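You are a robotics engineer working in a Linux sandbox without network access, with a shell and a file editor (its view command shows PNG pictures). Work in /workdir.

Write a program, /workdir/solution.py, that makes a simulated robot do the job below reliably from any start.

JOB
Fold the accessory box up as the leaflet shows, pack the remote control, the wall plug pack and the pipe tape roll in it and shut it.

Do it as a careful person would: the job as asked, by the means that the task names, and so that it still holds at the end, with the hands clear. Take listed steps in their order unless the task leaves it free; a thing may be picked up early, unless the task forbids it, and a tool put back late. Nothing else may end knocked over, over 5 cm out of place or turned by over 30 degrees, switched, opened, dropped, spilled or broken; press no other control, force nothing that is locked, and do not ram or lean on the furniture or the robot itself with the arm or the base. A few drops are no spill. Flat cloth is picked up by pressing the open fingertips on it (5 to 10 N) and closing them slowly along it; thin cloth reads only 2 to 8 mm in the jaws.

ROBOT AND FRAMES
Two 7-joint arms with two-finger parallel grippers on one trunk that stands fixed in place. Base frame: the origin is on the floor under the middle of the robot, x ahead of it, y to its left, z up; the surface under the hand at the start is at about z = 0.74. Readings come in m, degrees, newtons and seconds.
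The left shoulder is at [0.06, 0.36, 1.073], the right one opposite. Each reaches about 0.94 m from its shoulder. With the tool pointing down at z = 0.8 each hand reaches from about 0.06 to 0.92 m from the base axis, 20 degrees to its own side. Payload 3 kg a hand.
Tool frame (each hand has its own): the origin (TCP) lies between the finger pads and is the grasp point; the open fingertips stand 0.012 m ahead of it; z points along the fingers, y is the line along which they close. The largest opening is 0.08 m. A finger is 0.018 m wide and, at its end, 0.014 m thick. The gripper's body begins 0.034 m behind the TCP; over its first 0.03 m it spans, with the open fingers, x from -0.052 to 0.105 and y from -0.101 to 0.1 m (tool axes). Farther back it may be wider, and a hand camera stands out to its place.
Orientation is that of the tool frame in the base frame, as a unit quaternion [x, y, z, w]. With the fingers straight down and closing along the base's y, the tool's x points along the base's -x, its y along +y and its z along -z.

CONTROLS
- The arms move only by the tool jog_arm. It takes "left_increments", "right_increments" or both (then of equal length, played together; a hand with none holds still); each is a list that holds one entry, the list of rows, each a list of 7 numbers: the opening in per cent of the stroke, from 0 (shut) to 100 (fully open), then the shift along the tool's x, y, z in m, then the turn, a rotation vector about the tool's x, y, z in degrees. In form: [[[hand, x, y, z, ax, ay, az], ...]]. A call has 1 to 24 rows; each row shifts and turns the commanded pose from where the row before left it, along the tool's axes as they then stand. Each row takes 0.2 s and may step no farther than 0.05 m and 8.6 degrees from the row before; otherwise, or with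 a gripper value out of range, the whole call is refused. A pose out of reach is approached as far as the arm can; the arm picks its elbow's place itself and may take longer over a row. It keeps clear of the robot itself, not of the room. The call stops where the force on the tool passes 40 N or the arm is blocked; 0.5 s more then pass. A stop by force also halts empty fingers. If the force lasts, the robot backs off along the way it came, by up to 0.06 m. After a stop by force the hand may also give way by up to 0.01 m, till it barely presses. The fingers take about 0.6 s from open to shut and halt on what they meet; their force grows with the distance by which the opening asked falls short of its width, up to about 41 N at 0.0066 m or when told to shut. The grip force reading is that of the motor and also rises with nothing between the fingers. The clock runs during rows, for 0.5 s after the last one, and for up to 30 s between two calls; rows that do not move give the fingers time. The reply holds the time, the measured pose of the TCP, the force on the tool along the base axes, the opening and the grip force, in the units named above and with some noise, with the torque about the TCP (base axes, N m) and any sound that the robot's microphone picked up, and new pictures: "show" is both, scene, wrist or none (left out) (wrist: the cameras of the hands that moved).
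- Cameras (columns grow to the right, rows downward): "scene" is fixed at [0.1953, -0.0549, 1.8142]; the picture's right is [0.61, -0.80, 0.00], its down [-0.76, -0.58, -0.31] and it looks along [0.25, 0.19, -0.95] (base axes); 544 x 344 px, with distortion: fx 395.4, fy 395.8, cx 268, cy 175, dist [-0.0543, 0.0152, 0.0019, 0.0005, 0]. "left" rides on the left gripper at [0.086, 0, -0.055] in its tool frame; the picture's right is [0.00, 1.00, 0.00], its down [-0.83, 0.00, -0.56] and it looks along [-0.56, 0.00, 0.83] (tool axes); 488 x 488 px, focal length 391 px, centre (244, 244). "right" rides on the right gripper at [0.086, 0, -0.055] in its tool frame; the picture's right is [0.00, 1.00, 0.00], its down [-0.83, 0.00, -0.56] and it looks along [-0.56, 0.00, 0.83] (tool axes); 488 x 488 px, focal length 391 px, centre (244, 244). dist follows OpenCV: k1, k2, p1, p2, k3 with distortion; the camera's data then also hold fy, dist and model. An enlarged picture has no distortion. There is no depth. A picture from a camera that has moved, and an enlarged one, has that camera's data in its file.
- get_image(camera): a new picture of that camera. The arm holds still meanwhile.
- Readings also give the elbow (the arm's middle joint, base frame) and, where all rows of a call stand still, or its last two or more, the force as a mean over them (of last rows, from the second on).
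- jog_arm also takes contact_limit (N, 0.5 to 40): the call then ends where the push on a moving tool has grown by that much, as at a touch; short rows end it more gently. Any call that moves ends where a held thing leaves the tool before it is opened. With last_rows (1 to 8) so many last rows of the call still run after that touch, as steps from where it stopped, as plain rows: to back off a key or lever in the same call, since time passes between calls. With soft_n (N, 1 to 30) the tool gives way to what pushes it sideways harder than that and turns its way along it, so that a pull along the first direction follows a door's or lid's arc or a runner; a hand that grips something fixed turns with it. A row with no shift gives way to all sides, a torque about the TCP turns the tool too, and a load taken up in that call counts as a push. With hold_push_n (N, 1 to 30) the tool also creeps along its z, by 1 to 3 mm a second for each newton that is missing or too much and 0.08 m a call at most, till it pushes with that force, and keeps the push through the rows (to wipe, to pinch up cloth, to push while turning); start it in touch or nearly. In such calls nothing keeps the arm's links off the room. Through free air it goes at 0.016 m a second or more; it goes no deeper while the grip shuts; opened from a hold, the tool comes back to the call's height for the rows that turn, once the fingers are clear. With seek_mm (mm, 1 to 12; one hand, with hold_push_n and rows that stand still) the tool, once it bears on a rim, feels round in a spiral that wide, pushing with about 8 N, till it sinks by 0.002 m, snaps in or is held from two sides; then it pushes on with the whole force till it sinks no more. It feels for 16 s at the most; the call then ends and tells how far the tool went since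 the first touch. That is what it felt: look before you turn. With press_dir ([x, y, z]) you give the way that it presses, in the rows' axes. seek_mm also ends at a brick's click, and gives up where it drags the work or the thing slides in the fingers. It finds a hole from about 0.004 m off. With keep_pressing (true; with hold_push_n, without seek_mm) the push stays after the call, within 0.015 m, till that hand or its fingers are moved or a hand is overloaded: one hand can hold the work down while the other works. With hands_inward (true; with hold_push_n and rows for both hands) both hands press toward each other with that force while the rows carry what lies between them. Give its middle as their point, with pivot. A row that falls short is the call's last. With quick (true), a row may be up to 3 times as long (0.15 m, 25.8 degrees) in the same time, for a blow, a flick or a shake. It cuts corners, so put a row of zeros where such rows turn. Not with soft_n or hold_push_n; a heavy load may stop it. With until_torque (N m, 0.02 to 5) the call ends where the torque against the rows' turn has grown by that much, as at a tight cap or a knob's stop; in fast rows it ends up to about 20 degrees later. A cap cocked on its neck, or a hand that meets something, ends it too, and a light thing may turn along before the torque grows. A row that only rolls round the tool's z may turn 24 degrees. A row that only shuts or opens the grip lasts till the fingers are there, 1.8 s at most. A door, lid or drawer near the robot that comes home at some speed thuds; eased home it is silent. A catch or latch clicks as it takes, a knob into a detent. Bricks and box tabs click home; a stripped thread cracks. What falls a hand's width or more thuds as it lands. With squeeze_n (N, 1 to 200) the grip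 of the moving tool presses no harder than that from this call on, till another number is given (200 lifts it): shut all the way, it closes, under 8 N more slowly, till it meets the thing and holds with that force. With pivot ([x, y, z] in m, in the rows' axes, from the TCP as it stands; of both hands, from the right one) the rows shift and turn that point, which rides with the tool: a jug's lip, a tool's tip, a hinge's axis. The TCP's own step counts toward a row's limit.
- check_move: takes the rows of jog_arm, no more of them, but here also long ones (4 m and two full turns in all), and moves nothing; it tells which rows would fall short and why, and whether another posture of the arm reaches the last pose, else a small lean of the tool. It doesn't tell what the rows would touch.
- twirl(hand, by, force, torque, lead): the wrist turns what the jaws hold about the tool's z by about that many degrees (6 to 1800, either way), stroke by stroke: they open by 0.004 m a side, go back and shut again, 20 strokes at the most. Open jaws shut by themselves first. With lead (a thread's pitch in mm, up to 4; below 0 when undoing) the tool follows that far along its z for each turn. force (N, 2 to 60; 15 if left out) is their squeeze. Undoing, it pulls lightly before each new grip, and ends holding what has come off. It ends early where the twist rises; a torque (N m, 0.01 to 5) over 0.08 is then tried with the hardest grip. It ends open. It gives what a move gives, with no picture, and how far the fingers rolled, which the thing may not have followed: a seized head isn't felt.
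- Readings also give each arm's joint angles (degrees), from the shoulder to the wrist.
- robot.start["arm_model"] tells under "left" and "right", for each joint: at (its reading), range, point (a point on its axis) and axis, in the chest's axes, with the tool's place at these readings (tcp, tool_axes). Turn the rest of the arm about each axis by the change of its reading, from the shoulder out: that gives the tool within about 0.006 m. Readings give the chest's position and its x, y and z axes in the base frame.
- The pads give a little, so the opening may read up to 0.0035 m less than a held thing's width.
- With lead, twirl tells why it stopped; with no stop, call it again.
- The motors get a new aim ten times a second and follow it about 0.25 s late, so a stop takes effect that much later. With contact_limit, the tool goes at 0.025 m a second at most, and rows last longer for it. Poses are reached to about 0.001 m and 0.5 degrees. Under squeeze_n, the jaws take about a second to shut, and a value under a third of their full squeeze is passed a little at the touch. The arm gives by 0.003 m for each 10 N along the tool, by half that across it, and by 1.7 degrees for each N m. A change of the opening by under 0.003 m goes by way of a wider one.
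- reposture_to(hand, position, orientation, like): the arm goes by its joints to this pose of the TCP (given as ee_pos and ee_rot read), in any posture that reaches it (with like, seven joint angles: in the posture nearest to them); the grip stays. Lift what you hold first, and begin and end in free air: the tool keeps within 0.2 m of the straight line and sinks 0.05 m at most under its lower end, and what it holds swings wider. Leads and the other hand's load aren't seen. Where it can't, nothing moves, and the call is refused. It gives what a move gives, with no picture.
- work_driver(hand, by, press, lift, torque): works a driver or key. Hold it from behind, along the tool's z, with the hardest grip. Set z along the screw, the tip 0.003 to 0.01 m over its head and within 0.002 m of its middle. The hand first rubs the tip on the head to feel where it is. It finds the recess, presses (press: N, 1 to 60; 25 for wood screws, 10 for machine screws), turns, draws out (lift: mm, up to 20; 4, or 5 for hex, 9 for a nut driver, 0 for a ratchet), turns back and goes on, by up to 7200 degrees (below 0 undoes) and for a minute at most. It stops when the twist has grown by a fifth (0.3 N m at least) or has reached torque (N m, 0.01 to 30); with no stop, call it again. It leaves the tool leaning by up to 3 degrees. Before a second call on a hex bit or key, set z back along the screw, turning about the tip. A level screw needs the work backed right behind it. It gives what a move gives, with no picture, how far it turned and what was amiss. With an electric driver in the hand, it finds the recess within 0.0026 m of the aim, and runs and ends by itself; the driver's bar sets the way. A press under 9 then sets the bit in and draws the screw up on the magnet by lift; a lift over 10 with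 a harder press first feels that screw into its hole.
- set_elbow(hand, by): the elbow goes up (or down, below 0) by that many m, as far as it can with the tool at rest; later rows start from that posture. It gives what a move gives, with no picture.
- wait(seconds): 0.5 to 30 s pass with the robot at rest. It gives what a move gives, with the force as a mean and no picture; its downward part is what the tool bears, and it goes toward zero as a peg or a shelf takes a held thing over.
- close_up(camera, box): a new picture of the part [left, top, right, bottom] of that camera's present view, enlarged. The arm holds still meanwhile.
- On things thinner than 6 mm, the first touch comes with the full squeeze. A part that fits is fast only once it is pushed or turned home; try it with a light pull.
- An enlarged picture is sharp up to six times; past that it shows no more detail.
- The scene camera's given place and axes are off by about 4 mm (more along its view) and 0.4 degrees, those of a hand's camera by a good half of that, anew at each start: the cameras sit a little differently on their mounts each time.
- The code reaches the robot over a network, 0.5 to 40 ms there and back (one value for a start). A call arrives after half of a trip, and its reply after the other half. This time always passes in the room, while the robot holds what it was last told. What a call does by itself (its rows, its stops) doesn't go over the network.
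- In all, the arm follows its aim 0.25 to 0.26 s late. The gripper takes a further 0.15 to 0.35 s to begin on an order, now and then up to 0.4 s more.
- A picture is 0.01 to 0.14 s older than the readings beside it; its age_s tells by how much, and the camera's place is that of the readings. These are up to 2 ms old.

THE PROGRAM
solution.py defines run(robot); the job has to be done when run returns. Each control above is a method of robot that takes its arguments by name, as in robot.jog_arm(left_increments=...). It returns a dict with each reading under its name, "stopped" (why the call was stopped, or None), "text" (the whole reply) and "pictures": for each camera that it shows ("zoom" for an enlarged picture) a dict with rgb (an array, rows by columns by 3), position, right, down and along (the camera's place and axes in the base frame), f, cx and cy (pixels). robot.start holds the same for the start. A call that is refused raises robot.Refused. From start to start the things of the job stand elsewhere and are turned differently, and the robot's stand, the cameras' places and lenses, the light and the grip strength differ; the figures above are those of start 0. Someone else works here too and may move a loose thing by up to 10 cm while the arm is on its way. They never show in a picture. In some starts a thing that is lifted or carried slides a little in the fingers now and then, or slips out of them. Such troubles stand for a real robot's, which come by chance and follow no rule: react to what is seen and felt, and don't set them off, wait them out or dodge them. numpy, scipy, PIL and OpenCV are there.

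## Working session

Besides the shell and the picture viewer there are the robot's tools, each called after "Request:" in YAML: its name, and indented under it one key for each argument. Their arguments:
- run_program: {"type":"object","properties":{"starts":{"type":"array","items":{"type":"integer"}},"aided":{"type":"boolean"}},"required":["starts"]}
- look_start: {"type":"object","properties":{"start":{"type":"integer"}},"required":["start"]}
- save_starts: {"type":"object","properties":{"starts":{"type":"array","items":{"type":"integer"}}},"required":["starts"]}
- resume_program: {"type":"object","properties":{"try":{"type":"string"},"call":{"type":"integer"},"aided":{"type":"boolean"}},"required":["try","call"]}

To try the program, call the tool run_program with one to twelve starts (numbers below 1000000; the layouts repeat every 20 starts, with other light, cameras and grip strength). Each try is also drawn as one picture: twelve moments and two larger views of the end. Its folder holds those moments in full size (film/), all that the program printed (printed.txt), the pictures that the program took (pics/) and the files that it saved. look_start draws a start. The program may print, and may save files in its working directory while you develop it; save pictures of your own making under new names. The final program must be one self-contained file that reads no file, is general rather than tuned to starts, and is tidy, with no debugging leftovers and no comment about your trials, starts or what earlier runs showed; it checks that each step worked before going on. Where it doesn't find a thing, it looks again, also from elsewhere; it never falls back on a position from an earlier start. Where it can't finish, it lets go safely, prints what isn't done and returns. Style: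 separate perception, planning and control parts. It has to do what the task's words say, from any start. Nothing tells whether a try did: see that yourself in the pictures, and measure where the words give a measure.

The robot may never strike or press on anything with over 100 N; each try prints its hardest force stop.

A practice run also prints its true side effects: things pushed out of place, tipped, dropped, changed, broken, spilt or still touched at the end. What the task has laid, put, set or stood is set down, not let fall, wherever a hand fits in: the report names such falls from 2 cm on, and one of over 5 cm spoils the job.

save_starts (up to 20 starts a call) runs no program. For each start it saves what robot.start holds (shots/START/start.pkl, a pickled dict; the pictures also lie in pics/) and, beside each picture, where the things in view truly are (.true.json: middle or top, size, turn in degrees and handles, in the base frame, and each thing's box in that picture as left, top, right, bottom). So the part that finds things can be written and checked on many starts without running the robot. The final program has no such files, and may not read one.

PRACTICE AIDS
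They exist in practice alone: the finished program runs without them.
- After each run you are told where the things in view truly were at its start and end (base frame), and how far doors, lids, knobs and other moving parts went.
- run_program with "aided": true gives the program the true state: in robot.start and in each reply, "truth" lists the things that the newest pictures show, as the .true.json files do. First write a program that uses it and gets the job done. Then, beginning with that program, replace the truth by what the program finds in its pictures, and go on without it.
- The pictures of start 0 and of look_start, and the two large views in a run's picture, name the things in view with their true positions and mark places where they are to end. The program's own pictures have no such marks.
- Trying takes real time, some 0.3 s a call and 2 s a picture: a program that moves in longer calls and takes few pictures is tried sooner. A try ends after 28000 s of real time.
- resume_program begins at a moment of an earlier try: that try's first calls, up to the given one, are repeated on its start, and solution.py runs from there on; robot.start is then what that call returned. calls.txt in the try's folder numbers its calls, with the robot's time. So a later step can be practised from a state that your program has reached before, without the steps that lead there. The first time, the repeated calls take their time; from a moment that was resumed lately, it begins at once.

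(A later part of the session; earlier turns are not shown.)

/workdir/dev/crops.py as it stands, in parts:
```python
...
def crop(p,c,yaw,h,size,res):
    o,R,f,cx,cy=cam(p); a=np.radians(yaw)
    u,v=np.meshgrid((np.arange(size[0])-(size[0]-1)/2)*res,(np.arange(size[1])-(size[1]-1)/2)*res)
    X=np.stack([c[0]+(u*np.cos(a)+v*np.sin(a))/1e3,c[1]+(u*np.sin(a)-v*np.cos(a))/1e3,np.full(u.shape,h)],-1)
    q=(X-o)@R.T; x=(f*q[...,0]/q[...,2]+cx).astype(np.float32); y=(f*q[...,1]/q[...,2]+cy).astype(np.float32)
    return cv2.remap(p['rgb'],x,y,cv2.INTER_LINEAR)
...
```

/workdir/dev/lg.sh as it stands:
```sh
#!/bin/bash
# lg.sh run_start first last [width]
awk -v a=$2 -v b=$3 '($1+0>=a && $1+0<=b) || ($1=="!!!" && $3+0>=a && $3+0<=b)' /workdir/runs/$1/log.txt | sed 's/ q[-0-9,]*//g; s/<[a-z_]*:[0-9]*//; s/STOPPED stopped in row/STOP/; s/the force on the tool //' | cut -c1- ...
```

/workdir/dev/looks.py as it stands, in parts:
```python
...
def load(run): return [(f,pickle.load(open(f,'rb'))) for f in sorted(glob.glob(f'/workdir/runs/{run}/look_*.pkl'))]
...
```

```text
truly, parts that move: accessory box tuck flap turns from 90 (shut) to 0 (open) degrees: -0 at the start, -1.5 to 110.5 on the way, 85.8 at the end; accessory box left lid wing turns from 90 (shut) to 0 (open) degrees: 0 at the start, -1.4 to 172 on the way, 97.4 at the end; accessory box lid turns from 90 (shut) to 0 (open) degrees: -0 at the start, -90.5 to 93.4 on the way, 93.4 at the end; accessory box left back ear turns from 90 (shut) to 0 (open) degrees: 0 at the start, 0 to 159.5 on the way, 89.5 at the end; accessory box back wall turns from 90 (shut) to 0 (open) degrees: -0 at the start, -0 to 139.7 on the way, 88.8 at the end; accessory box right inner wall turns from 90 (shut) to 0 (open) degrees: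 0 at the start, 0 to 110.2 on the way, 97.8 at the end; accessory box right lid wing turns from 90 (shut) to 0 (open) degrees: 0 at the start, 0 to 172 on the way, 96.8 at the end; accessory box right wall top turns from 90 (shut) to 0 (open) degrees: 0 at the start, 0 to 81.5 on the way, 81.4 at the end
The box is folded, packed and shut.

start 63: the program ran to its end; ended at 730 s after 363 calls; force stops 0; side effects: none; picture: runs/046_start63/film.png
truly, at the start (base frame, m): accessory box middle [0.47, 0.021, 0.741], turned -90.0 degrees; remote control middle [0.48, 0.391, 0.749], turned -99.0 degrees; accessory box inside top [0.474, 0.021, 0.743], turned -90.0 degrees; wall plug pack middle [0.726, -0.282, 0.751], turned -122.0 degrees; pipe tape roll middle [0.503, -0.321, 0.752], turned 91.0 degrees; accessory box left back ear middle [0.561, 0.149, 0.741], turned to 0.0 degrees (shut 90.0, open 0.0); accessory box left lid wing middle [0.655, 0.138, 0.741], turned to 0.0 degrees (shut 90.0, open 0.0); accessory box left wall top middle [0.469, 0.191, 0.741], turned to 0.0 degrees (shut 90.0, open 0.0); accessory box left inner wall middle [0.469, 0.225, 0.741], turned to 0.0 degrees (shut 90.0, open 0.0); accessory box left outer wall middle [0.469, 0.156, 0.741], turned to 0.0 degrees (shut 90.0, open 0.0); accessory box right inner wall middle [0.471, -0.183, 0.741], turned to 0.0 degrees (shut 90.0, open 0.0); accessory box right wall top middle [0.471, -0.149, 0.741], turned to 0.0 degrees (shut 90.0, open 0.0); accessory box back wall middle [0.563, 0.021, 0.741], turned to -0.0 degrees (shut 90.0, open 0.0); accessory box right outer wall middle [0.471, -0.114, 0.741], turned to 0.0 degrees (shut 90.0, open 0.0); accessory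 box lid middle [0.654, 0.022, 0.741], turned to -0.0 degrees (shut 90.0, open 0.0); accessory box right back ear middle [0.563, -0.106, 0.741], turned to 0.0 degrees (shut 90.0, open 0.0)
truly, at the end (base frame, m): accessory box left wall top middle [0.458, 0.103, 0.805], turned to 80.1 degrees (shut 90.0, open 0.0); accessory box right wall top middle [0.475, -0.096, 0.805], turned to 80.0 degrees (shut 90.0, open 0.0); accessory box left lid wing middle [0.462, 0.093, 0.779], turned to 94.8 degrees (shut 90.0, open 0.0); accessory box left outer wall middle [0.458, 0.107, 0.773], turned to 89.6 degrees (shut 90.0, open 0.0); accessory box left inner wall middle [0.458, 0.1, 0.775], turned to 99.1 degrees (shut 90.0, open 0.0); accessory box right outer wall middle [0.475, -0.1, 0.773], turned to 89.6 degrees (shut 90.0, open 0.0); accessory box right front ear middle [0.438, -0.099, 0.775], turned to 89.9 degrees (shut 90.0, open 0.0); accessory box right lid wing middle [0.477, -0.085, 0.779], turned to 97.6 degrees (shut 90.0, open 0.0); accessory box right inner wall middle [0.475, -0.093, 0.775], turned to 99.2 degrees (shut 90.0, open 0.0); accessory box left front ear middle [0.42, 0.1, 0.775], turned to 89.9 degrees (shut 90.0, open 0.0); accessory box lid middle [0.469, 0.004, 0.802], turned to 93.5 degrees (shut 90.0, open 0.0); accessory box back wall middle [0.528, 0.009, 0.773], turned to 88.7 degrees (shut 90.0, open 0.0); accessory box tuck flap middle [0.409, -0.001, 0.772], turned to 85.7 degrees (shut 90.0, open 0.0); accessory box front wall middle [0.402, -0.002, 0.773], turned to 83.6 degrees (shut 90.0, open 0.0)
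truly, parts that move: accessory box left back ear turns from 90 (shut) to 0 (open) degrees: 0 at the start, -2.3 to 158.4 on the way, 89.5 at the end; accessory box left lid wing turns from 90 (shut) to 0 (open) degrees: 0 at the start, 0 to 172 on the way, 94.8 at the end; accessory box left wall top turns from 90 (shut) to 0 (open) degrees: 0 at the start, 0 to 80.1 on the way, 80.1 at the end; accessory box left inner wall turns from 90 (shut) to 0 (open) degrees: 0 at the start, 0 to 109.3 on the way, 99.1 at the end; accessory box left outer wall turns from 90 (shut) to 0 (open) degrees: 0 at the start, -3.2 to 90.5 on the way, 89.6 at the end; accessory box right inner wall turns from 90 (shut) to 0 (open) degrees: 0 at the start, 0 to 110.5 on the way, 99.2 at the end; accessory box right wall top turns from 90 (shut) to 0 (open) degrees: 0 at the start, 0 to 93.3 on the way, 80 at the end; accessory box back wall turns from 90 (shut) to 0 (open) degrees: -0 at the start, -0.1 to 139.9 on the way, 88.7 at the end
!!! FAIL 58 ['hold', 'check_hold'] the left hand does not have the front wall in its jaws
The box is folded, packed and shut.

start 64: the program ran to its end; ended at 735 s after 360 calls; force stops 0; side effects: none; picture: runs/046_start64/film.png
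truly, at the start (base frame, m): accessory box middle [0.356, 0.072, 0.741], turned -93.0 degrees; remote control middle [0.491, 0.435, 0.749], turned 2.0 degrees; accessory box inside top [0.36, 0.072, 0.743], turned -93.0 degrees; wall plug pack middle [0.409, -0.247, 0.751], turned 77.0 degrees; pipe tape roll middle [0.534, -0.16, 0.752], turned -155.0 degrees; accessory box right lid wing middle [0.535, -0.053, 0.741], turned to 0.0 degrees (shut 90.0, open 0.0); accessory box right back ear middle [0.441, -0.06, 0.741], turned to 0.0 degrees (shut 90.0, open 0.0); accessory box right inner wall middle [0.345, -0.132, 0.741], turned to 0.0 degrees (shut 90.0, open 0.0); accessory box left back ear middle [0.454, 0.194, 0.741], turned to 0.0 degrees (shut 90.0, open 0.0); accessory box left lid wing middle [0.547, 0.177, 0.741], turned to 0.0 degrees (shut 90.0, open 0.0); accessory box right wall top middle [0.347, -0.098, 0.741], turned to 0.0 degrees (shut 90.0, open 0.0); accessory box left inner wall middle [0.367, 0.276, 0.741], turned to 0.0 degrees (shut 90.0, open 0.0); accessory box left wall top middle [0.365, 0.242, 0.741], turned to 0.0 degrees (shut 90.0, open 0.0); accessory box right outer wall middle [0.349, -0.063, 0.741], turned to 0.0 degrees (shut 90.0, open 0.0); accessory box left outer wall middle [0.363, 0.207, 0.741], turned to 0.0 degrees (shut 90.0, open 0.0); accessory box lid middle [0.54, 0.062, 0.741], turned to -0.0 degrees (shut 90.0, open 0.0)
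truly, at the end (base frame, m): accessory box left wall top middle [0.45, 0.104, 0.805], turned to 80.8 degrees (shut 90.0, open 0.0); accessory box right wall top middle [0.461, -0.096, 0.805], turned to 81.7 degrees (shut 90.0, open 0.0); accessory box left outer wall middle [0.45, 0.107, 0.773], turned to 89.6 degrees (shut 90.0, open 0.0); accessory box left lid wing middle [0.455, 0.093, 0.779], turned to 97.3 degrees (shut 90.0, open 0.0); accessory box left inner wall middle [0.45, 0.1, 0.775], turned to 98.4 degrees (shut 90.0, open 0.0); accessory box right outer wall middle [0.461, -0.099, 0.773], turned to 89.6 degrees (shut 90.0, open 0.0); accessory box right lid wing middle [0.465, -0.086, 0.779], turned to 94.8 degrees (shut 90.0, open 0.0); accessory box right inner wall middle [0.461, -0.092, 0.774], turned to 97.6 degrees (shut 90.0, open 0.0); accessory box right front ear middle [0.424, -0.098, 0.775], turned to 89.7 degrees (shut 90.0, open 0.0); accessory box left front ear middle [0.412, 0.102, 0.775], turned to 89.7 degrees (shut 90.0, open 0.0); accessory box lid middle [0.46, 0.004, 0.802], turned to 94.6 degrees (shut 90.0, open 0.0); accessory box back wall middle [0.518, 0.007, 0.773], turned to 87.6 degrees (shut 90.0, open 0.0); accessory box tuck flap middle [0.399, 0.001, 0.772], turned to 84.4 degrees (shut 90.0, open 0.0); accessory box front wall middle [0.391, 0.0, 0.773], turned to 83.7 degrees (shut 90.0, open 0.0)
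truly, parts that move: accessory box right lid wing turns from 90 (shut) to 0 (open) degrees: 0 at the start, 0 to 172 on the way, 94.8 at the end; accessory box right back ear turns from 90 (shut) to 0 (open) degrees: 0 at the start, -4.4 to 156.6 on the way, 89.5 at the end; accessory box right inner wall turns from 90 (shut) to 0 (open) degrees: 0 at the start, 0 to 109.5 on the way, 97.6 at the end; accessory box left back ear turns from 90 (shut) to 0 (open) degrees: 0 at the start, 0 to 158.3 on the way, 89.5 at the end; accessory box left lid wing turns from 90 (shut) to 0 (open) degrees: 0 at the start, -0.4 to 172 on the way, 97.3 at the end; accessory box right wall top turns from 90 (shut) to 0 (open) degrees: 0 at the start, 0 to 81.7 on the way, 81.7 at the end; accessory box left inner wall turns from 90 (shut) to 0 (open) degrees: 0 at the start, 0 to 110.4 on the way, 98.4 at the end; accessory box left wall top turns from 90 (shut) to 0 (open) degrees: 0 at the start, 0 to 98.2 on the way, 80.8 at the end
The box is folded, packed and shut.

start 65: the program ran to its end; ended at 717 s after 346 calls; force stops 0; side effects: none; picture: runs/046_start65/film.png
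truly, at the start (base frame, m): accessory box middle [0.447, -0.026, 0.741], turned -91.0 degrees; remote control middle [0.367, 0.353, 0.749], turned -74.0 degrees; accessory box inside top [0.451, -0.026, 0.743], turned -91.0 degrees; wall plug pack middle [0.587, -0.264, 0.751], turned 143.0 degrees; pipe tape roll middle [0.488, -0.338, 0.752], turned 22.0 degrees; accessory box left inner wall middle [0.451, 0.178, 0.741], turned to 0.0 degrees (shut 90.0, open 0.0); accessory box left wall top middle [0.451, 0.144, 0.741], turned to 0.0 degrees (shut 90.0, open 0.0); accessory box left outer wall middle [0.45, 0.109, 0.741], turned to 0.0 degrees (shut 90.0, open 0.0); accessory box left back ear middle [0.541, 0.1, 0.741], turned to 0.0 degrees (shut 90.0, open 0.0); accessory box right inner wall middle [0.443, -0.23, 0.741], turned to 0.0 degrees (shut 90.0, open 0.0); accessory box left front ear middle [0.358, 0.104, 0.741], turned to -0.0 degrees (shut 90.0, open 0.0); accessory box left lid wing middle [0.635, 0.086, 0.741], turned to 0.0 degrees (shut 90.0, open 0.0); accessory box right wall top middle [0.444, -0.195, 0.741], turned to 0.0 degrees (shut 90.0, open 0.0); accessory box right back ear middle [0.536, -0.155, 0.741], turned to 0.0 degrees (shut 90.0, open 0.0); accessory box right outer wall middle [0.445, -0.161, 0.741], turned to 0.0 degrees (shut 90.0, open 0.0); accessory box back wall middle [0.54, -0.027, 0.741], turned to -0.0 degrees (shut 90.0, open 0.0)
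truly, at the end (base frame, m): accessory box left wall top middle [0.466, 0.104, 0.805], turned to 80.0 degrees (shut 90.0, open 0.0); accessory box right wall top middle [0.478, -0.096, 0.805], turned to 81.0 degrees (shut 90.0, open 0.0); accessory box left outer wall middle [0.465, 0.107, 0.773], turned to 89.6 degrees (shut 90.0, open 0.0); accessory box left lid wing middle [0.47, 0.093, 0.779], turned to 97.3 degrees (shut 90.0, open 0.0); accessory box left inner wall middle [0.466, 0.1, 0.775], turned to 99.2 degrees (shut 90.0, open 0.0); accessory box right outer wall middle [0.478, -0.099, 0.773], turned to 89.6 degrees (shut 90.0, open 0.0); accessory box right lid wing middle [0.481, -0.086, 0.779], turned to 94.9 degrees (shut 90.0, open 0.0); accessory box left front ear middle [0.428, 0.102, 0.775], turned to 89.8 degrees (shut 90.0, open 0.0); accessory box right front ear middle [0.44, -0.098, 0.775], turned to 89.9 degrees (shut 90.0, open 0.0); accessory box right inner wall middle [0.477, -0.092, 0.775], turned to 98.3 degrees (shut 90.0, open 0.0); accessory box lid middle [0.475, 0.004, 0.802], turned to 94.0 degrees (shut 90.0, open 0.0); accessory box back wall middle [0.534, 0.008, 0.773], turned to 88.2 degrees (shut 90.0, open 0.0); accessory box tuck flap middle [0.414, 0.001, 0.772], turned to 85.1 degrees (shut 90.0, open 0.0); accessory box front wall middle [0.407, 0.0, 0.773], turned to 83.6 degrees (shut 90.0, open 0.0)
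truly, parts that move: accessory box left inner wall turns from 90 (shut) to 0 (open) degrees: 0 at the start, 0 to 112.1 on the way, 99.2 at the end; accessory box left wall top turns from 90 (shut) to 0 (open) degrees: 0 at the start, 0 to 80.9 on the way, 80 at the end; accessory box left outer wall turns from 90 (shut) to 0 (open) degrees: 0 at the start, -0.3 to 90.5 on the way, 89.6 at the end; accessory box left back ear turns from 90 (shut) to 0 (open) degrees: 0 at the start, 0 to 153.5 on the way, 89.5 at the end; accessory box right inner wall turns from 90 (shut) to 0 (open) degrees: 0 at the start, 0 to 109.9 on the way, 98.3 at the end; accessory box left front ear turns from 90 (shut) to 0 (open) degrees: -0 at the start, -0 to 162.8 on the way, 89.8 at the end; accessory box left lid wing turns from 90 (shut) to 0 (open) degrees: 0 at the start, 0 to 172 on the way, 97.3 at the end; accessory box right wall top turns from 90 (shut) to 0 (open) degrees: 0 at the start, 0 to 81 on the way, 81 at the end
The box is folded, packed and shut.

start 66: the program ran to its end; ended at 698 s after 337 calls; force stops 1, the hardest at 40 N; side effects: none; picture: runs/046_start66/film.png
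truly, at the start (base frame, m): accessory box middle [0.413, -0.012, 0.741], turned -82.0 degrees; remote control middle [0.498, 0.349, 0.749], turned 45.0 degrees; accessory box inside top [0.417, -0.012, 0.743], turned -82.0 degrees; wall plug pack middle [0.567, -0.33, 0.751], turned -175.0 degrees; pipe tape roll middle [0.397, -0.373, 0.752], turned -145.0 degrees; accessory box left lid wing middle [0.582, 0.127, 0.741], turned to 0.0 degrees (shut 90.0, open 0.0); accessory box right inner wall middle [0.44, -0.215, 0.741], turned to 0.0 degrees (shut 90.0, open 0.0); accessory box left back ear middle [0.487, 0.126, 0.741], turned to 0.0 degrees (shut 90.0, open 0.0); accessory box tuck flap middle [0.683, 0.024, 0.741], turned to -0.0 degrees (shut 90.0, open 0.0); accessory box lid middle [0.596, 0.012, 0.741], turned to -0.0 degrees (shut 90.0, open 0.0); accessory box right wall top middle [0.436, -0.181, 0.741], turned to 0.0 degrees (shut 90.0, open 0.0); accessory box right outer wall middle [0.431, -0.146, 0.741], turned to 0.0 degrees (shut 90.0, open 0.0); accessory box right back ear middle [0.521, -0.126, 0.741], turned to 0.0 degrees (shut 90.0, open 0.0); accessory box back wall middle [0.506, 0.0, 0.741], turned to -0.0 degrees (shut 90.0, open 0.0); accessory box left wall top middle [0.391, 0.156, 0.741], turned to 0.0 degrees (shut 90.0, open 0.0); accessory box left inner wall middle [0.386, 0.19, 0.741], turned to 0.0 degrees (shut 90.0, open 0.0)
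truly, at the end (base frame, m): accessory box middle [0.462, 0.006, 0.741], turned -85.0 degrees; accessory box left wall top middle [0.454, 0.106, 0.805], turned to 79.4 degrees (shut 90.0, open 0.0); accessory box right wall top middle [0.47, -0.094, 0.805], turned to 81.4 degrees (shut 90.0, open 0.0); accessory box left outer wall middle [0.454, 0.109, 0.773], turned to 89.6 degrees (shut 90.0, open 0.0); accessory box left lid wing middle [0.46, 0.095, 0.779], turned to 97.7 degrees (shut 90.0, open 0.0); accessory box left inner wall middle [0.454, 0.102, 0.775], turned to 99.8 degrees (shut 90.0, open 0.0); accessory box right outer wall middle [0.47, -0.097, 0.773], turned to 89.6 degrees (shut 90.0, open 0.0); accessory box right lid wing middle [0.474, -0.083, 0.779], turned to 96.0 degrees (shut 90.0, open 0.0); accessory box right front ear middle [0.433, -0.097, 0.775], turned to 89.8 degrees (shut 90.0, open 0.0); accessory box right inner wall middle [0.47, -0.09, 0.775], turned to 97.9 degrees (shut 90.0, open 0.0); accessory box left front ear middle [0.417, 0.103, 0.775], turned to 89.6 degrees (shut 90.0, open 0.0); accessory box lid middle [0.467, 0.007, 0.802], turned to 95.3 degrees (shut 90.0, open 0.0); accessory box back wall middle [0.525, 0.011, 0.773], turned to 86.8 degrees (shut 90.0, open 0.0); accessory box tuck flap middle [0.406, 0.002, 0.772], turned to 83.6 degrees (shut 90.0, open 0.0); accessory box front wall middle [0.397, 0.001, 0.773], turned to 83.7 degrees (shut 90.0, open 0.0)
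truly, parts that move: accessory box left lid wing turns from 90 (shut) to 0 (open) degrees: 0 at the start, -0.5 to 172 on the way, 97.7 at the end; accessory box right inner wall turns from 90 (shut) to 0 (open) degrees: 0 at the start, 0 to 108.5 on the way, 97.9 at the end; accessory box left back ear turns from 90 (shut) to 0 (open) degrees: 0 at the start, 0 to 155.5 on the way, 89.5 at the end; accessory box tuck flap turns from 90 (shut) to 0 (open) degrees: -0 at the start, -1.3 to 109.3 on the way, 83.6 at the end; accessory box lid turns from 90 (shut) to 0 (open) degrees: -0 at the start, -89.6 to 95.4 on the way, 95.3 at the end; accessory box right wall top turns from 90 (shut) to 0 (open) degrees: 0 at the start, 0 to 81.4 on the way, 81.4 at the end; accessory box right outer wall turns from 90 (shut) to 0 (open) degrees: 0 at the start, -2.6 to 90.5 on the way, 89.6 at the end; accessory box right back ear turns from 90 (shut) to 0 (open) degrees: 0 at the start, -3.8 to 158.7 on the way, 89.5 at the end
The box is folded, packed and shut.

start 67: the program ran to its end; ended at 865 s after 441 calls; force stops 0; side effects: none; picture: runs/046_start67/film.png
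truly, at the start (base frame, m): accessory box middle [0.379, -0.05, 0.741], turned -65.0 degrees; remote control middle [0.603, 0.314, 0.749], turned -34.0 degrees; accessory box inside top [0.383, -0.049, 0.743], turned -65.0 degrees; wall plug pack middle [0.372, -0.399, 0.751], turned 35.0 degrees; pipe tape roll middle [0.331, -0.284, 0.752], turned -143.0 degrees; accessory box tuck flap middle [0.625, 0.067, 0.741], turned to -0.0 degrees (shut 90.0, open 0.0); accessory box left lid wing middle [0.497, 0.134, 0.741], turned to 0.0 degrees (shut 90.0, open 0.0); accessory box lid middle [0.546, 0.029, 0.741], turned to -0.0 degrees (shut 90.0, open 0.0); accessory box back wall middle [0.464, -0.01, 0.741], turned to -0.0 degrees (shut 90.0, open 0.0); accessory box left back ear middle [0.407, 0.104, 0.741], turned to 0.0 degrees (shut 90.0, open 0.0); leaflet middle [0.797, -0.036, 0.873], turned -88.0 degrees; accessory box right lid wing middle [0.596, -0.075, 0.741], turned to 0.0 degrees (shut 90.0, open 0.0); accessory box right inner wall middle [0.467, -0.235, 0.741], turned to 0.0 degrees (shut 90.0, open 0.0); accessory box right wall top middle [0.452, -0.204, 0.741], turned to 0.0 degrees (shut 90.0, open 0.0); accessory box right back ear middle [0.517, -0.126, 0.741], turned to 0.0 degrees (shut 90.0, open 0.0); accessory box left outer wall middle [0.321, 0.072, 0.741], turned to 0.0 degrees (shut 90.0, open 0.0)
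truly, at the end (base frame, m): accessory box middle [0.466, 0.002, 0.741], turned -85.0 degrees; accessory box left wall top middle [0.458, 0.102, 0.805], turned to 80.7 degrees (shut 90.0, open 0.0); accessory box right wall top middle [0.474, -0.098, 0.805], turned to 81.8 degrees (shut 90.0, open 0.0); accessory box left outer wall middle [0.457, 0.105, 0.773], turned to 89.6 degrees (shut 90.0, open 0.0); accessory box left lid wing middle [0.462, 0.091, 0.779], turned to 97.2 degrees (shut 90.0, open 0.0); accessory box right outer wall middle [0.475, -0.101, 0.773], turned to 89.6 degrees (shut 90.0, open 0.0); accessory box left inner wall middle [0.458, 0.098, 0.775], turned to 98.6 degrees (shut 90.0, open 0.0); accessory box right lid wing middle [0.477, -0.087, 0.779], turned to 96.1 degrees (shut 90.0, open 0.0); accessory box right front ear middle [0.437, -0.101, 0.775], turned to 89.7 degrees (shut 90.0, open 0.0); accessory box right inner wall middle [0.474, -0.094, 0.774], turned to 97.5 degrees (shut 90.0, open 0.0); accessory box left front ear middle [0.42, 0.099, 0.775], turned to 89.6 degrees (shut 90.0, open 0.0); accessory box lid middle [0.47, 0.003, 0.802], turned to 94.4 degrees (shut 90.0, open 0.0); accessory box back wall middle [0.528, 0.007, 0.773], turned to 87.8 degrees (shut 90.0, open 0.0); accessory box tuck flap middle [0.409, -0.003, 0.772], turned to 84.7 degrees (shut 90.0, open 0.0); accessory box front wall middle [0.401, -0.003, 0.773], turned to 83.7 degrees (shut 90.0, open 0.0); leaflet middle [0.797, -0.036, 0.873], turned -88.0 degrees
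truly, parts that move: accessory box tuck flap turns from 90 (shut) to 0 (open) degrees: -0 at the start, -1.7 to 110.9 on the way, 84.7 at the end; accessory box left lid wing turns from 90 (shut) to 0 (open) degrees: 0 at the start, -1.3 to 172 on the way, 97.2 at the end; accessory box lid turns from 90 (shut) to 0 (open) degrees: -0 at the start, -95.2 to 94.4 on the way, 94.4 at the end; accessory box back wall turns from 90 (shut) to 0 (open) degrees: -0 at the start, -0 to 139.6 on the way, 87.8 at the end; accessory box left back ear turns from 90 (shut) to 0 (open) degrees: 0 at the start, 0 to 158.9 on the way, 89.5 at the end; accessory box right lid wing turns from 90 (shut) to 0 (open) degrees: 0 at the start, 0 to 172 on the way, 96.1 at the end; accessory box right inner wall turns from 90 (shut) to 0 (open) degrees: 0 at the start, 0 to 110.7 on the way, 97.5 at the end; accessory box right wall top turns from 90 (shut) to 0 (open) degrees: 0 at the start, 0 to 97.7 on the way, 81.8 at the end
!!! FAIL 245 ['open_lid', 'verify'] the tuck stands at 24 degrees
!!! FAIL 272 ['open_lid', 'verify'] the tuck stands at 28 degrees
!!! FAIL 299 ['open_lid', 'verify'] the tuck stands at 35 degrees
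The box is folded, packed and shut.

start 68: the program ran to its end; ended at 803 s after 390 calls; force stops 0; side effects: none; picture: runs/046_start68/film.png
truly, at the start (base frame, m): accessory box middle [0.419, -0.009, 0.741], turned -77.0 degrees; remote control middle [0.556, 0.234, 0.749], turned 84.0 degrees; accessory box inside top [0.423, -0.009, 0.743], turned -77.0 degrees; wall plug pack middle [0.329, -0.374, 0.751], turned 11.0 degrees; pipe tape roll middle [0.525, -0.327, 0.752], turned -32.0 degrees; accessory box left back ear middle [0.479, 0.136, 0.741], turned to 0.0 degrees (shut 90.0, open 0.0); accessory box left lid wing middle [0.573, 0.146, 0.741], turned to 0.0 degrees (shut 90.0, open 0.0); accessory box left outer wall middle [0.388, 0.122, 0.741], turned to 0.0 degrees (shut 90.0, open 0.0); accessory box left wall top middle [0.38, 0.156, 0.741], turned to 0.0 degrees (shut 90.0, open 0.0); accessory box back wall middle [0.51, 0.012, 0.741], turned to -0.0 degrees (shut 90.0, open 0.0); accessory box lid middle [0.599, 0.033, 0.741], turned to -0.0 degrees (shut 90.0, open 0.0); accessory box left inner wall middle [0.372, 0.189, 0.741], turned to 0.0 degrees (shut 90.0, open 0.0); accessory box tuck flap middle [0.684, 0.054, 0.741], turned to -0.0 degrees (shut 90.0, open 0.0); accessory box right inner wall middle [0.467, -0.208, 0.741], turned to 0.0 degrees (shut 90.0, open 0.0); accessory box left front ear middle [0.301, 0.093, 0.741], turned to -0.0 degrees (shut 90.0, open 0.0); accessory box right wall top middle [0.459, -0.175, 0.741], turned to 0.0 degrees (shut 90.0, open 0.0)
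truly, at the end (base frame, m): accessory box left wall top middle [0.456, 0.104, 0.805], turned to 78.9 degrees (shut 90.0, open 0.0); accessory box right wall top middle [0.471, -0.095, 0.805], turned to 80.1 degrees (shut 90.0, open 0.0); accessory box left outer wall middle [0.455, 0.108, 0.773], turned to 89.6 degrees (shut 90.0, open 0.0); accessory box left lid wing middle [0.46, 0.093, 0.779], turned to 97.5 degrees (shut 90.0, open 0.0); accessory box left inner wall middle [0.456, 0.101, 0.775], turned to 100.3 degrees (shut 90.0, open 0.0); accessory box right outer wall middle [0.472, -0.099, 0.773], turned to 89.6 degrees (shut 90.0, open 0.0); accessory box right lid wing middle [0.474, -0.085, 0.779], turned to 95.0 degrees (shut 90.0, open 0.0); accessory box right front ear middle [0.434, -0.098, 0.775], turned to 89.9 degrees (shut 90.0, open 0.0); accessory box right inner wall middle [0.471, -0.092, 0.775], turned to 99.2 degrees (shut 90.0, open 0.0); accessory box left front ear middle [0.418, 0.101, 0.775], turned to 89.8 degrees (shut 90.0, open 0.0); accessory box lid middle [0.467, 0.005, 0.802], turned to 94.2 degrees (shut 90.0, open 0.0); accessory box back wall middle [0.526, 0.009, 0.773], turned to 88.0 degrees (shut 90.0, open 0.0); accessory box tuck flap middle [0.406, 0.0, 0.772], turned to 84.9 degrees (shut 90.0, open 0.0); accessory box front wall middle [0.399, -0.001, 0.773], turned to 83.6 degrees (shut 90.0, open 0.0)
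truly, parts that move: accessory box left back ear turns from 90 (shut) to 0 (open) degrees: 0 at the start, -5.1 to 135.6 on the way, 89.5 at the end; accessory box left lid wing turns from 90 (shut) to 0 (open) degrees: 0 at the start, -0.7 to 172 on the way, 97.5 at the end; accessory box left outer wall turns from 90 (shut) to 0 (open) degrees: 0 at the start, -0.3 to 90.6 on the way, 89.6 at the end; accessory box left wall top turns from 90 (shut) to 0 (open) degrees: 0 at the start, 0 to 80.5 on the way, 78.9 at the end; accessory box back wall turns from 90 (shut) to 0 (open) degrees: -0 at the start, -0 to 140.1 on the way, 88 at the end; accessory box lid turns from 90 (shut) to 0 (open) degrees: -0 at the start, -90.2 to 94.2 on the way, 94.2 at the end; accessory box left inner wall turns from 90 (shut) to 0 (open) degrees: 0 at the start, 0 to 123.6 on the way, 100.3 at the end; accessory box tuck flap turns from 90 (shut) to 0 (open) degrees: -0 at the start, -1.6 to 110.6 on the way, 84.9 at the end
!!! FAIL 259 ['put_in_box', 'go'] stopped in row 10 (left hand): the held thing left the tool; the commanded pose is now the measured 
The box is folded, packed and shut.

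start 69: the program ran to its end; ended at 719 s after 348 calls; force stops 0; side effects: none; picture: runs/046_start69/film.png
truly, at the start (base frame, m): accessory box middle [0.358, -0.009, 0.741], turned -73.0 degrees; remote control middle [0.554, 0.298, 0.749], turned 169.0 degrees; accessory box inside top [0.362, -0.008, 0.743], turned -73.0 degrees; wall plug pack middle [0.406, -0.313, 0.751], turned 60.0 degrees; pipe tape roll middle [0.422, -0.431, 0.752], turned 103.0 degrees; accessory box lid middle [0.535, 0.044, 0.741], turned to -0.0 degrees (shut 90.0, open 0.0); accessory box back wall middle [0.447, 0.017, 0.741], turned to -0.0 degrees (shut 90.0, open 0.0); accessory box left lid wing middle [0.502, 0.154, 0.741], turned to 0.0 degrees (shut 90.0, open 0.0); accessory box left back ear middle [0.409, 0.139, 0.741], turned to 0.0 degrees (shut 90.0, open 0.0); accessory box right inner wall middle [0.416, -0.205, 0.741], turned to 0.0 degrees (shut 90.0, open 0.0); accessory box tuck flap middle [0.619, 0.069, 0.741], turned to -0.0 degrees (shut 90.0, open 0.0); accessory box right wall top middle [0.406, -0.172, 0.741], turned to 0.0 degrees (shut 90.0, open 0.0); accessory box right lid wing middle [0.568, -0.067, 0.741], turned to 0.0 degrees (shut 90.0, open 0.0); accessory box left outer wall middle [0.319, 0.12, 0.741], turned to 0.0 degrees (shut 90.0, open 0.0); accessory box right back ear middle [0.482, -0.105, 0.741], turned to 0.0 degrees (shut 90.0, open 0.0); accessory box right outer wall middle [0.396, -0.139, 0.741], turned to 0.0 degrees (shut 90.0, open 0.0)
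truly, at the end (base frame, m): accessory box left wall top middle [0.451, 0.105, 0.805], turned to 81.5 degrees (shut 90.0, open 0.0); accessory box right wall top middle [0.464, -0.095, 0.805], turned to 81.6 degrees (shut 90.0, open 0.0); accessory box left outer wall middle [0.45, 0.108, 0.773], turned to 89.6 degrees (shut 90.0, open 0.0); accessory box left lid wing middle [0.455, 0.094, 0.779], turned to 97.5 degrees (shut 90.0, open 0.0); accessory box left inner wall middle [0.451, 0.101, 0.775], turned to 97.8 degrees (shut 90.0, open 0.0); accessory box right outer wall middle [0.464, -0.098, 0.773], turned to 89.6 degrees (shut 90.0, open 0.0); accessory box right lid wing middle [0.467, -0.084, 0.779], turned to 95.7 degrees (shut 90.0, open 0.0); accessory box right inner wall middle [0.464, -0.091, 0.774], turned to 97.7 degrees (shut 90.0, open 0.0); accessory box right front ear middle [0.426, -0.097, 0.775], turned to 89.7 degrees (shut 90.0, open 0.0); accessory box left front ear middle [0.413, 0.102, 0.775], turned to 89.7 degrees (shut 90.0, open 0.0); accessory box lid middle [0.461, 0.005, 0.802], turned to 94.5 degrees (shut 90.0, open 0.0); accessory box back wall middle [0.52, 0.009, 0.773], turned to 87.7 degrees (shut 90.0, open 0.0); accessory box tuck flap middle [0.4, 0.001, 0.772], turned to 84.5 degrees (shut 90.0, open 0.0); accessory box front wall middle [0.392, 0.001, 0.773], turned to 83.7 degrees (shut 90.0, open 0.0)
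truly, parts that move: accessory box lid turns from 90 (shut) to 0 (open) degrees: -0 at the start, -91.3 to 94.6 on the way, 94.5 at the end; accessory box back wall turns from 90 (shut) to 0 (open) degrees: -0 at the start, -0.1 to 139.6 on the way, 87.7 at the end; accessory box left lid wing turns from 90 (shut) to 0 (open) degrees: 0 at the start, 0 to 172 on the way, 97.5 at the end; accessory box left back ear turns from 90 (shut) to 0 (open) degrees: 0 at the start, 0 to 158.4 on the way, 89.5 at the end; accessory box right inner wall turns from 90 (shut) to 0 (open) degrees: 0 at the start, 0 to 109 on the way, 97.7 at the end; accessory box tuck flap turns from 90 (shut) to 0 (open) degrees: -0 at the start, -1 to 109.4 on the way, 84.5 at the end; accessory box right wall top turns from 90 (shut) to 0 (open) degrees: 0 at the start, 0 to 81.6 on the way, 81.6 at the end; accessory box right lid wing turns from 90 (shut) to 0 (open) degrees: 0 at the start, 0 to 172 on the way, 95.7 at the end
The box is folded, packed and shut.

start 70: the program ran to its end; ended at 722 s after 353 calls; force stops 0; side effects: none; picture: runs/046_start70/film.png
truly, at the start (base frame, m): accessory box middle [0.432, -0.058, 0.741], turned -80.0 degrees; remote control middle [0.551, 0.322, 0.749], turned -83.0 degrees; accessory box inside top [0.436, -0.058, 0.743], turned -80.0 degrees; wall plug pack middle [0.634, -0.331, 0.751], turned -69.0 degrees; pipe tape roll middle [0.486, -0.386, 0.752], turned 104.0 degrees; accessory box right inner wall middle [0.468, -0.259, 0.741], turned to 0.0 degrees (shut 90.0, open 0.0); accessory box left lid wing middle [0.594, 0.088, 0.741], turned to 0.0 degrees (shut 90.0, open 0.0); accessory box right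 wall top middle [0.462, -0.226, 0.741], turned to 0.0 degrees (shut 90.0, open 0.0); accessory box right outer wall middle [0.455, -0.191, 0.741], turned to 0.0 degrees (shut 90.0, open 0.0); accessory box right front ear middle [0.364, -0.2, 0.741], turned to -0.0 degrees (shut 90.0, open 0.0); accessory box tuck flap middle [0.7, -0.011, 0.741], turned to -0.0 degrees (shut 90.0, open 0.0); accessory box lid middle [0.613, -0.026, 0.741], turned to -0.0 degrees (shut 90.0, open 0.0); accessory box left back ear middle [0.5, 0.083, 0.741], turned to 0.0 degrees (shut 90.0, open 0.0); accessory box right back ear middle [0.544, -0.168, 0.741], turned to 0.0 degrees (shut 90.0, open 0.0); leaflet middle [0.841, -0.105, 0.873], turned -90.0 degrees; accessory box back wall middle [0.524, -0.042, 0.741], turned to -0.0 degrees (shut 90.0, open 0.0)
truly, at the end (base frame, m): accessory box left wall top middle [0.461, 0.104, 0.805], turned to 81.0 degrees (shut 90.0, open 0.0); accessory box right wall top middle [0.473, -0.096, 0.805], turned to 81.4 degrees (shut 90.0, open 0.0); accessory box left outer wall middle [0.461, 0.108, 0.773], turned to 89.6 degrees (shut 90.0, open 0.0); accessory box left lid wing middle [0.466, 0.094, 0.779], turned to 97.3 degrees (shut 90.0, open 0.0); accessory box left inner wall middle [0.461, 0.101, 0.775], turned to 98.3 degrees (shut 90.0, open 0.0); accessory box right outer wall middle [0.473, -0.099, 0.773], turned to 89.6 degrees (shut 90.0, open 0.0); accessory box right lid wing middle [0.476, -0.085, 0.779], turned to 96.4 degrees (shut 90.0, open 0.0); accessory box left front ear middle [0.424, 0.102, 0.775], turned to 89.8 degrees (shut 90.0, open 0.0); accessory box right inner wall middle [0.473, -0.092, 0.775],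 turned to 97.8 degrees (shut 90.0, open 0.0); accessory box right front ear middle [0.435, -0.098, 0.775], turned to 89.8 degrees (shut 90.0, open 0.0); accessory box lid middle [0.471, 0.005, 0.802], turned to 94.7 degrees (shut 90.0, open 0.0); accessory box back wall middle [0.53, 0.008, 0.773], turned to 87.5 degrees (shut 90.0, open 0.0); accessory box tuck flap middle [0.41, 0.001, 0.772], turned to 84.4 degrees (shut 90.0, open 0.0); accessory box front wall middle [0.402, 0.001, 0.773], turned to 83.7 degrees (shut 90.0, open 0.0)
truly, parts that move: accessory box right inner wall turns from 90 (shut) to 0 (open) degrees: 0 at the start, 0 to 109.7 on the way, 97.8 at the end; accessory box left lid wing turns from 90 (shut) to 0 (open) degrees: 0 at the start, -1.4 to 172 on the way, 97.3 at the end; accessory box right wall top turns from 90 (shut) to 0 (open) degrees: 0 at the start, 0 to 81.4 on the way, 81.4 at the end; accessory box right outer wall turns from 90 (shut) to 0 (open) degrees: 0 at the start, -2.5 to 90.5 on the way, 89.6 at the end; accessory box right front ear turns from 90 (shut) to 0 (open) degrees: -0 at the start, -0 to 161.8 on the way, 89.8 at the end; accessory box tuck flap turns from 90 (shut) to 0 (open) degrees: -0 at the start, -1.6 to 110.7 on the way, 84.4 at the end; accessory box lid turns from 90 (shut) to 0 (open) degrees: -0 at the start, -89.9 to 94.7 on the way, 94.7 at the end; accessory box left back ear turns from 90 (shut) to 0 (open) degrees: 0 at the start, 0 to 158.1 on the way, 89.5 at the end
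!!! FAIL 255 ['put_in_box', 'go'] stopped in row 9 (right hand): the held thing left the tool; the commanded pose is now the measured 
The box is folded, packed and shut.

start 71: the program ran to its end; ended at 747 s after 372 calls; force stops 0; side effects: none; picture: runs/046_start71/film.png
truly, at the start (base frame, m): accessory box middle [0.539, 0.0, 0.741], turned -109.0 degrees; remote control middle [0.595, 0.271, 0.749], turned 70.0 degrees; accessory box inside top [0.543, -0.002, 0.743], turned -109.0 degrees; pipe tape roll middle [0.754, -0.243, 0.752], turned 87.0 degrees; accessory box left inner wall middle [0.605, 0.193, 0.741], turned to 0.0 degrees (shut 90.0, open 0.0); accessory box left wall top middle [0.594, 0.16, 0.741], turned to 0.0 degrees (shut 90.0, open 0.0); accessory box left outer wall middle [0.583, 0.127, 0.741], turned to 0.0 degrees (shut 90.0, open 0.0); accessory box left front ear middle [0.494, 0.15, 0.741], turned to -0.0 degrees (shut 90.0, open 0.0); accessory box left back ear middle [0.667, 0.09, 0.741], turned to 0.0 degrees (shut 90.0, open 0.0); accessory box left lid wing middle [0.752, 0.049, 0.741], turned to 0.0 degrees (shut 90.0, open 0.0); accessory box front wall middle [0.451, 0.03, 0.741], turned to 0.0 degrees (shut 90.0, open 0.0); accessory box right lid wing middle [0.677, -0.17, 0.741], turned to 0.0 degrees (shut 90.0, open 0.0); accessory box right back ear middle [0.585, -0.151, 0.741], turned to 0.0 degrees (shut 90.0, open 0.0); accessory box back wall middle [0.627, -0.031, 0.741], turned to -0.0 degrees (shut 90.0, open 0.0); accessory box right inner wall middle [0.473, -0.193, 0.741], turned to 0.0 degrees (shut 90.0, open 0.0); accessory box right wall top middle [0.484, -0.161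, 0.741], turned to 0.0 degrees (shut 90.0, open 0.0)
truly, at the end (base frame, m): accessory box left wall top middle [0.459, 0.106, 0.805], turned to 80.2 degrees (shut 90.0, open 0.0); accessory box right wall top middle [0.473, -0.094, 0.805], turned to 81.1 degrees (shut 90.0, open 0.0); accessory box left outer wall middle [0.459, 0.109, 0.773], turned to 89.6 degrees (shut 90.0, open 0.0); accessory box left lid wing middle [0.465, 0.095, 0.779], turned to 97.5 degrees (shut 90.0, open 0.0); accessory box left inner wall middle [0.459, 0.102, 0.775], turned to 99.1 degrees (shut 90.0, open 0.0); accessory box right outer wall middle [0.473, -0.097, 0.773], turned to 89.6 degrees (shut 90.0, open 0.0); accessory box right lid wing middle [0.477, -0.083, 0.779], turned to 95.9 degrees (shut 90.0, open 0.0); accessory box right front ear middle [0.436, -0.096, 0.775], turned to 89.7 degrees (shut 90.0, open 0.0); accessory box right inner wall middle [0.473, -0.09, 0.775], turned to 98.2 degrees (shut 90.0, open 0.0); accessory box left front ear middle [0.422, 0.103, 0.775], turned to 89.6 degrees (shut 90.0, open 0.0); accessory box lid middle [0.471, 0.006, 0.802], turned to 95.3 degrees (shut 90.0, open 0.0); accessory box back wall middle [0.529, 0.011, 0.773], turned to 86.9 degrees (shut 90.0, open 0.0); accessory box tuck flap middle [0.41, 0.002, 0.772], turned to 83.6 degrees (shut 90.0, open 0.0); accessory box front wall middle [0.401, 0.002, 0.773], turned to 83.7 degrees (shut 90.0, open 0.0)
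truly, parts that move: accessory box left inner wall turns from 90 (shut) to 0 (open) degrees: 0 at the start, 0 to 105.8 on the way, 99.1 at the end; accessory box left wall top turns from 90 (shut) to 0 (open) degrees: 0 at the start, 0 to 95.4 on the way, 80.2 at the end; accessory box left outer wall turns from 90 (shut) to 0 (open) degrees: 0 at the start, -2.7 to 90.5 on the way, 89.6 at the end; accessory box left front ear turns from 90 (shut) to 0 (open) degrees: -0 at the start, -0 to 162.6 on the way, 89.6 at the end; accessory box left back ear turns from 90 (shut) to 0 (open) degrees: 0 at the start, -3.4 to 159.9 on the way, 89.5 at the end; accessory box left lid wing turns from 90 (shut) to 0 (open) degrees: 0 at the start, 0 to 172 on the way, 97.5 at the end; accessory box front wall turns from 90 (shut) to 0 (open) degrees: 0 at the start, -33.7 to 114.9 on the way, 83.7 at the end; accessory box right lid wing turns from 90 (shut) to 0 (open) degrees: 0 at the start, -1.3 to 172 on the way, 95.9 at the end
The box is folded, packed and shut.
```

```bash
cd /workdir/dev; cp /workdir/solution.py /workdir/dev/sol_046_logbuild.py; ./lg.sh 046_start67 222 320 190 | grep -v -E 'go_to_lookout|withdraw' | head -75
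```

```text
222 470.1 fold_wing:7  | l [56.1,141.3,122.6] F[0,2,-1] o79.4 | r [-54.6,-47.6,50.5] F[0,-2,1] o2.8
223 472.4 fold_wing:7  | l [100.9,97.8,113.1] F[-3,1,1] o79.7 | r [-52.4,-48.5,54.8] F[1,0,3] o3.0
224 474.9 fold_wing:8 
225 477.4 fold_wing:9  | l [66.7,160.0,113.3] F[0,-1,0] o80.1 | r [-59.0,-48.0,39.7] F[-1,0,3] o2.8
226 478.7 fold_wing:10  | l [-0.6,237.8,159.3] F[-1,-1,-1] o80.1 | r [-61.3,-48.3,29.5] F[0,-1,1] o2.8
228 482.4 fold_wing:11 
228 SEEN fit 0.96 lw 100/? l -6/?
229 484.5 drag:3  | r [-61.3,-47.6,29.7] F[0,0,0] o2.8
230 485.8 bend_lid_back:8  | l [109.9,144.8,264.1] F[0,1,0] o80.1
231 487.5 bend_lid_back:9  | l [96.8,45.0,205.0] F[0,0,0] o80.1
232 490.0 bend_lid_back:10  | l [96.8,45.1,205.0] F[0,0,0] o2.7
233 493.9 bend_lid_back:12  | l [186.9,46.2,71.6] F[4,1,2] o2.7 | r [-62.2,-48.1,29.7] F[-4,-1,2] o2.8
234 497.9 bend_lid_back:13  | l [186.7,46.3,71.5] F[4,1,2] o2.7 | r [-62.4,-48.1,29.7] F[-4,-1,1] o2.8
235 499.6 bend_lid_back:14  | l [165.6,45.0,156.9] F[3,2,1] o2.7
236 501.4 bend_lid_back:15  | l [165.0,44.3,156.1] F[1,1,1] o39.5 | r [-61.4,-47.4,29.9] F[-1,0,0] o2.8
237 503.1 bend_lid_back:17  | l [160.9,195.0,219.1] F[-1,0,1] o39.5
238 504.4 drag:3  | r [-61.1,-47.9,29.7] F[0,0,1] o2.8
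239 505.9 release:3  | r [-61.0,-48.0,28.4] F[0,0,0] o35.6
240 507.5 release:5  | l [110.9,194.6,218.9] F[0,0,2] o39.5 | r [-101.4,-170.7,129.6] F[1,0,-1] o35.6
245 514.3 open_lid:6 
245 SEEN fit 0.98 l -50/? t 24/?
!!! FAIL 245 ['open_lid', 'verify'] the tuck stands at 24 degrees
250 519.5 look_again:5 
250 SEEN fit 0.98 bw 85/? l -48/? t 29/? fw 89/?
251 521.8 grip_upright_wall:1  | r [-95.5,-169.8,149.7] F[0,0,0] o79.9
252 523.2 grip_upright_wall:2  | l [8.2,230.7,320.9] F[0,0,0] o79.8 | r [-63.1,-47.2,85.2] F[0,-1,0] o36.6
253 524.1 lower_over_wall:2 
253 SEEN fit 0.98 
254 525.9 lower_over_wall:4  | r [-62.5,-48.1,29.3] F[0,0,0] o36.6
255 528.0 grip_upright_wall:4  | r [-62.0,-48.0,30.0] F[0,0,2] o2.6
256 529.3 drag:3  | r [-60.9,-48.3,30.3] F[-2,0,2] o2.6
257 531.3 bend_lid_back:8  | l [197.8,144.9,214.1] F[0,0,1] o79.8 | r [-60.9,-49.3,29.9] F[0,0,2] o2.7
258 532.8 bend_lid_back:9  | l [172.5,45.7,157.6] F[0,1,0] o79.8
259 535.3 bend_lid_back:10  | l [173.5,46.3,158.6] F[1,1,1] o2.8 | r [-61.4,-49.5,29.5] F[-2,-1,2] o2.6
260 537.6 bend_lid_back:12  | l [186.0,45.0,70.8] F[1,1,3] o2.8 | r [-61.0,-49.3,29.9] F[0,0,2] o2.6
261 541.6 bend_lid_back:13  | l [185.9,44.6,70.9] F[1,1,2] o2.8
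262 543.4 bend_lid_back:14  | l [165.2,44.9,157.2] F[4,2,2] o2.8 | r [-61.8,-49.5,29.3] F[-2,-2,1] o2.6
263 545.3 bend_lid_back:15  | l [165.1,44.9,156.9] F[0,0,0] o39.7 | r [-61.0,-49.0,29.7] F[-1,0,1] o2.6
264 547.0 bend_lid_back:17  | l [161.6,194.4,218.3] F[0,-1,0] o39.7
265 548.3 drag:3  | l [111.7,195.1,218.4] F[0,0,0] o39.7 | r [-61.7,-48.7,30.3] F[0,-1,1] o2.6
266 549.8 release:3  | r [-61.7,-48.7,30.3] F[0,0,0] o35.8
267 551.3 release:5  | l [112.1,194.7,218.1] F[0,0,0] o39.7 | r [-99.5,-170.2,130.6] F[0,1,-1] o35.8
272 558.3 open_lid:6 
272 SEEN fit 0.96 l -50/? t 28/?
!!! FAIL 272 ['open_lid', 'verify'] the tuck stands at 28 degrees
277 563.5 look_again:5 
277 SEEN fit 0.97 bw 87/? l -53/? t 28/? fw 90/?
278 565.8 grip_upright_wall:1  | r [-94.5,-170.3,150.3] F[0,2,1] o80.2
279 567.2 grip_upright_wall:2  | l [9.8,230.3,320.4] F[0,0,0] o79.4 | r [-62.6,-47.6,85.3] F[1,0,0] o35.8
280 568.1 lower_over_wall:2  | r [-62.4,-47.9,85.5] F[0,0,0] o35.8
280 SEEN fit 0.97 
281 569.9 lower_over_wall:4  | r [-62.0,-48.5,28.6] F[0,-1,1] o35.8
282 572.0 grip_upright_wall:4  | r [-61.9,-48.2,29.6] F[0,0,1] o2.9
283 573.4 drag:3  | r [-61.6,-48.3,30.3] F[0,-2,1] o2.9
284 575.6 bend_lid_back:8  | l [212.4,145.0,199.9] F[0,0,0] o79.4
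285 577.1 bend_lid_back:9  | l [182.1,44.5,147.3] F[0,0,0] o79.4
286 579.6 bend_lid_back:10  | l [182.8,45.2,148.1] F[2,1,1] o2.8 | r [-62.1,-48.3,29.7] F[-2,0,1] o2.9
287 581.7 bend_lid_back:12  | l [184.7,45.7,72.0] F[-1,0,2] o2.8 | r [-61.8,-48.1,30.0] F[-1,0,3] o2.9
288 585.7 bend_lid_back:13 
289 587.5 bend_lid_back:14  | l [165.3,44.7,158.3] F[4,2,2] o2.8 | r [-62.5,-48.7,29.4] F[-3,-1,-1] o2.9
290 589.8 bend_lid_back:15  | l [165.5,44.7,159.0] F[0,0,0] o39.8 | r [-61.9,-48.4,29.8] F[0,0,1] o2.9
291 591.5 bend_lid_back:17  | l [161.9,194.6,217.1] F[0,0,0] o39.8
292 592.8 drag:3  | l [112.0,194.1,217.1] F[0,0,-1] o39.8 | r [-61.4,-48.7,29.7] F[0,-1,1] o2.9
293 594.5 release:3  | r [-61.4,-48.6,29.7] F[0,0,0] o35.6
294 596.0 release:5  | r [-99.8,-170.2,130.0] F[0,1,0] o35.6
299 602.3 open_lid:6 
299 SEEN fit 0.97 l -54/? t 35/?
!!! FAIL 299 ['open_lid', 'verify'] the tuck stands at 35 degrees
304 607.5 look_again:5 
304 SEEN fit 0.97 bw 87/? l -54/? t 35/? fw 90/?
305 610.1 grip_upright_wall:1  | r [-95.6,-169.7,149.7] F[0,1,1] o79.7
306 611.5 grip_upright_wall:2  | l [9.9,230.4,320.5] F[1,-1,0] o79.6 | r [-61.5,-48.1,84.3] F[1,-1,0] o36.3
307 612.4 lower_over_wall:2 
307 SEEN fit 0.97 
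308 614.2 lower_over_wall:4  | r [-61.9,-48.1,29.3] F[0,1,0] o36.3
```

```bash
cd /workdir/runs; python - <<'E'
import pickle,glob,numpy as np
from PIL import Image
tiles=[]
for d in sorted(glob.glob('046_*')):
    fs=sorted(glob.glob(d+'/look_*.pkl'))
    best=None
    for f in fs[::-1]:
        L=pickle.load(open(f,'rb'))
        if any(w.startswith('pack') for w in L['where']) and not any('put_in' in w for w in L['where']): best=L;break
    im=Image.fromarray(best['reply']['pictures']['left']['rgb']).crop((94,94,394,394))
    tiles.append(im)
m=Image.new('RGB',(1200,900))
for k,t in enumerate(tiles): m.paste(t,((k%4)*300,(k//4)*300))
m.save('/workdir/pics/m.png')
E
```

```text
(no output)
```

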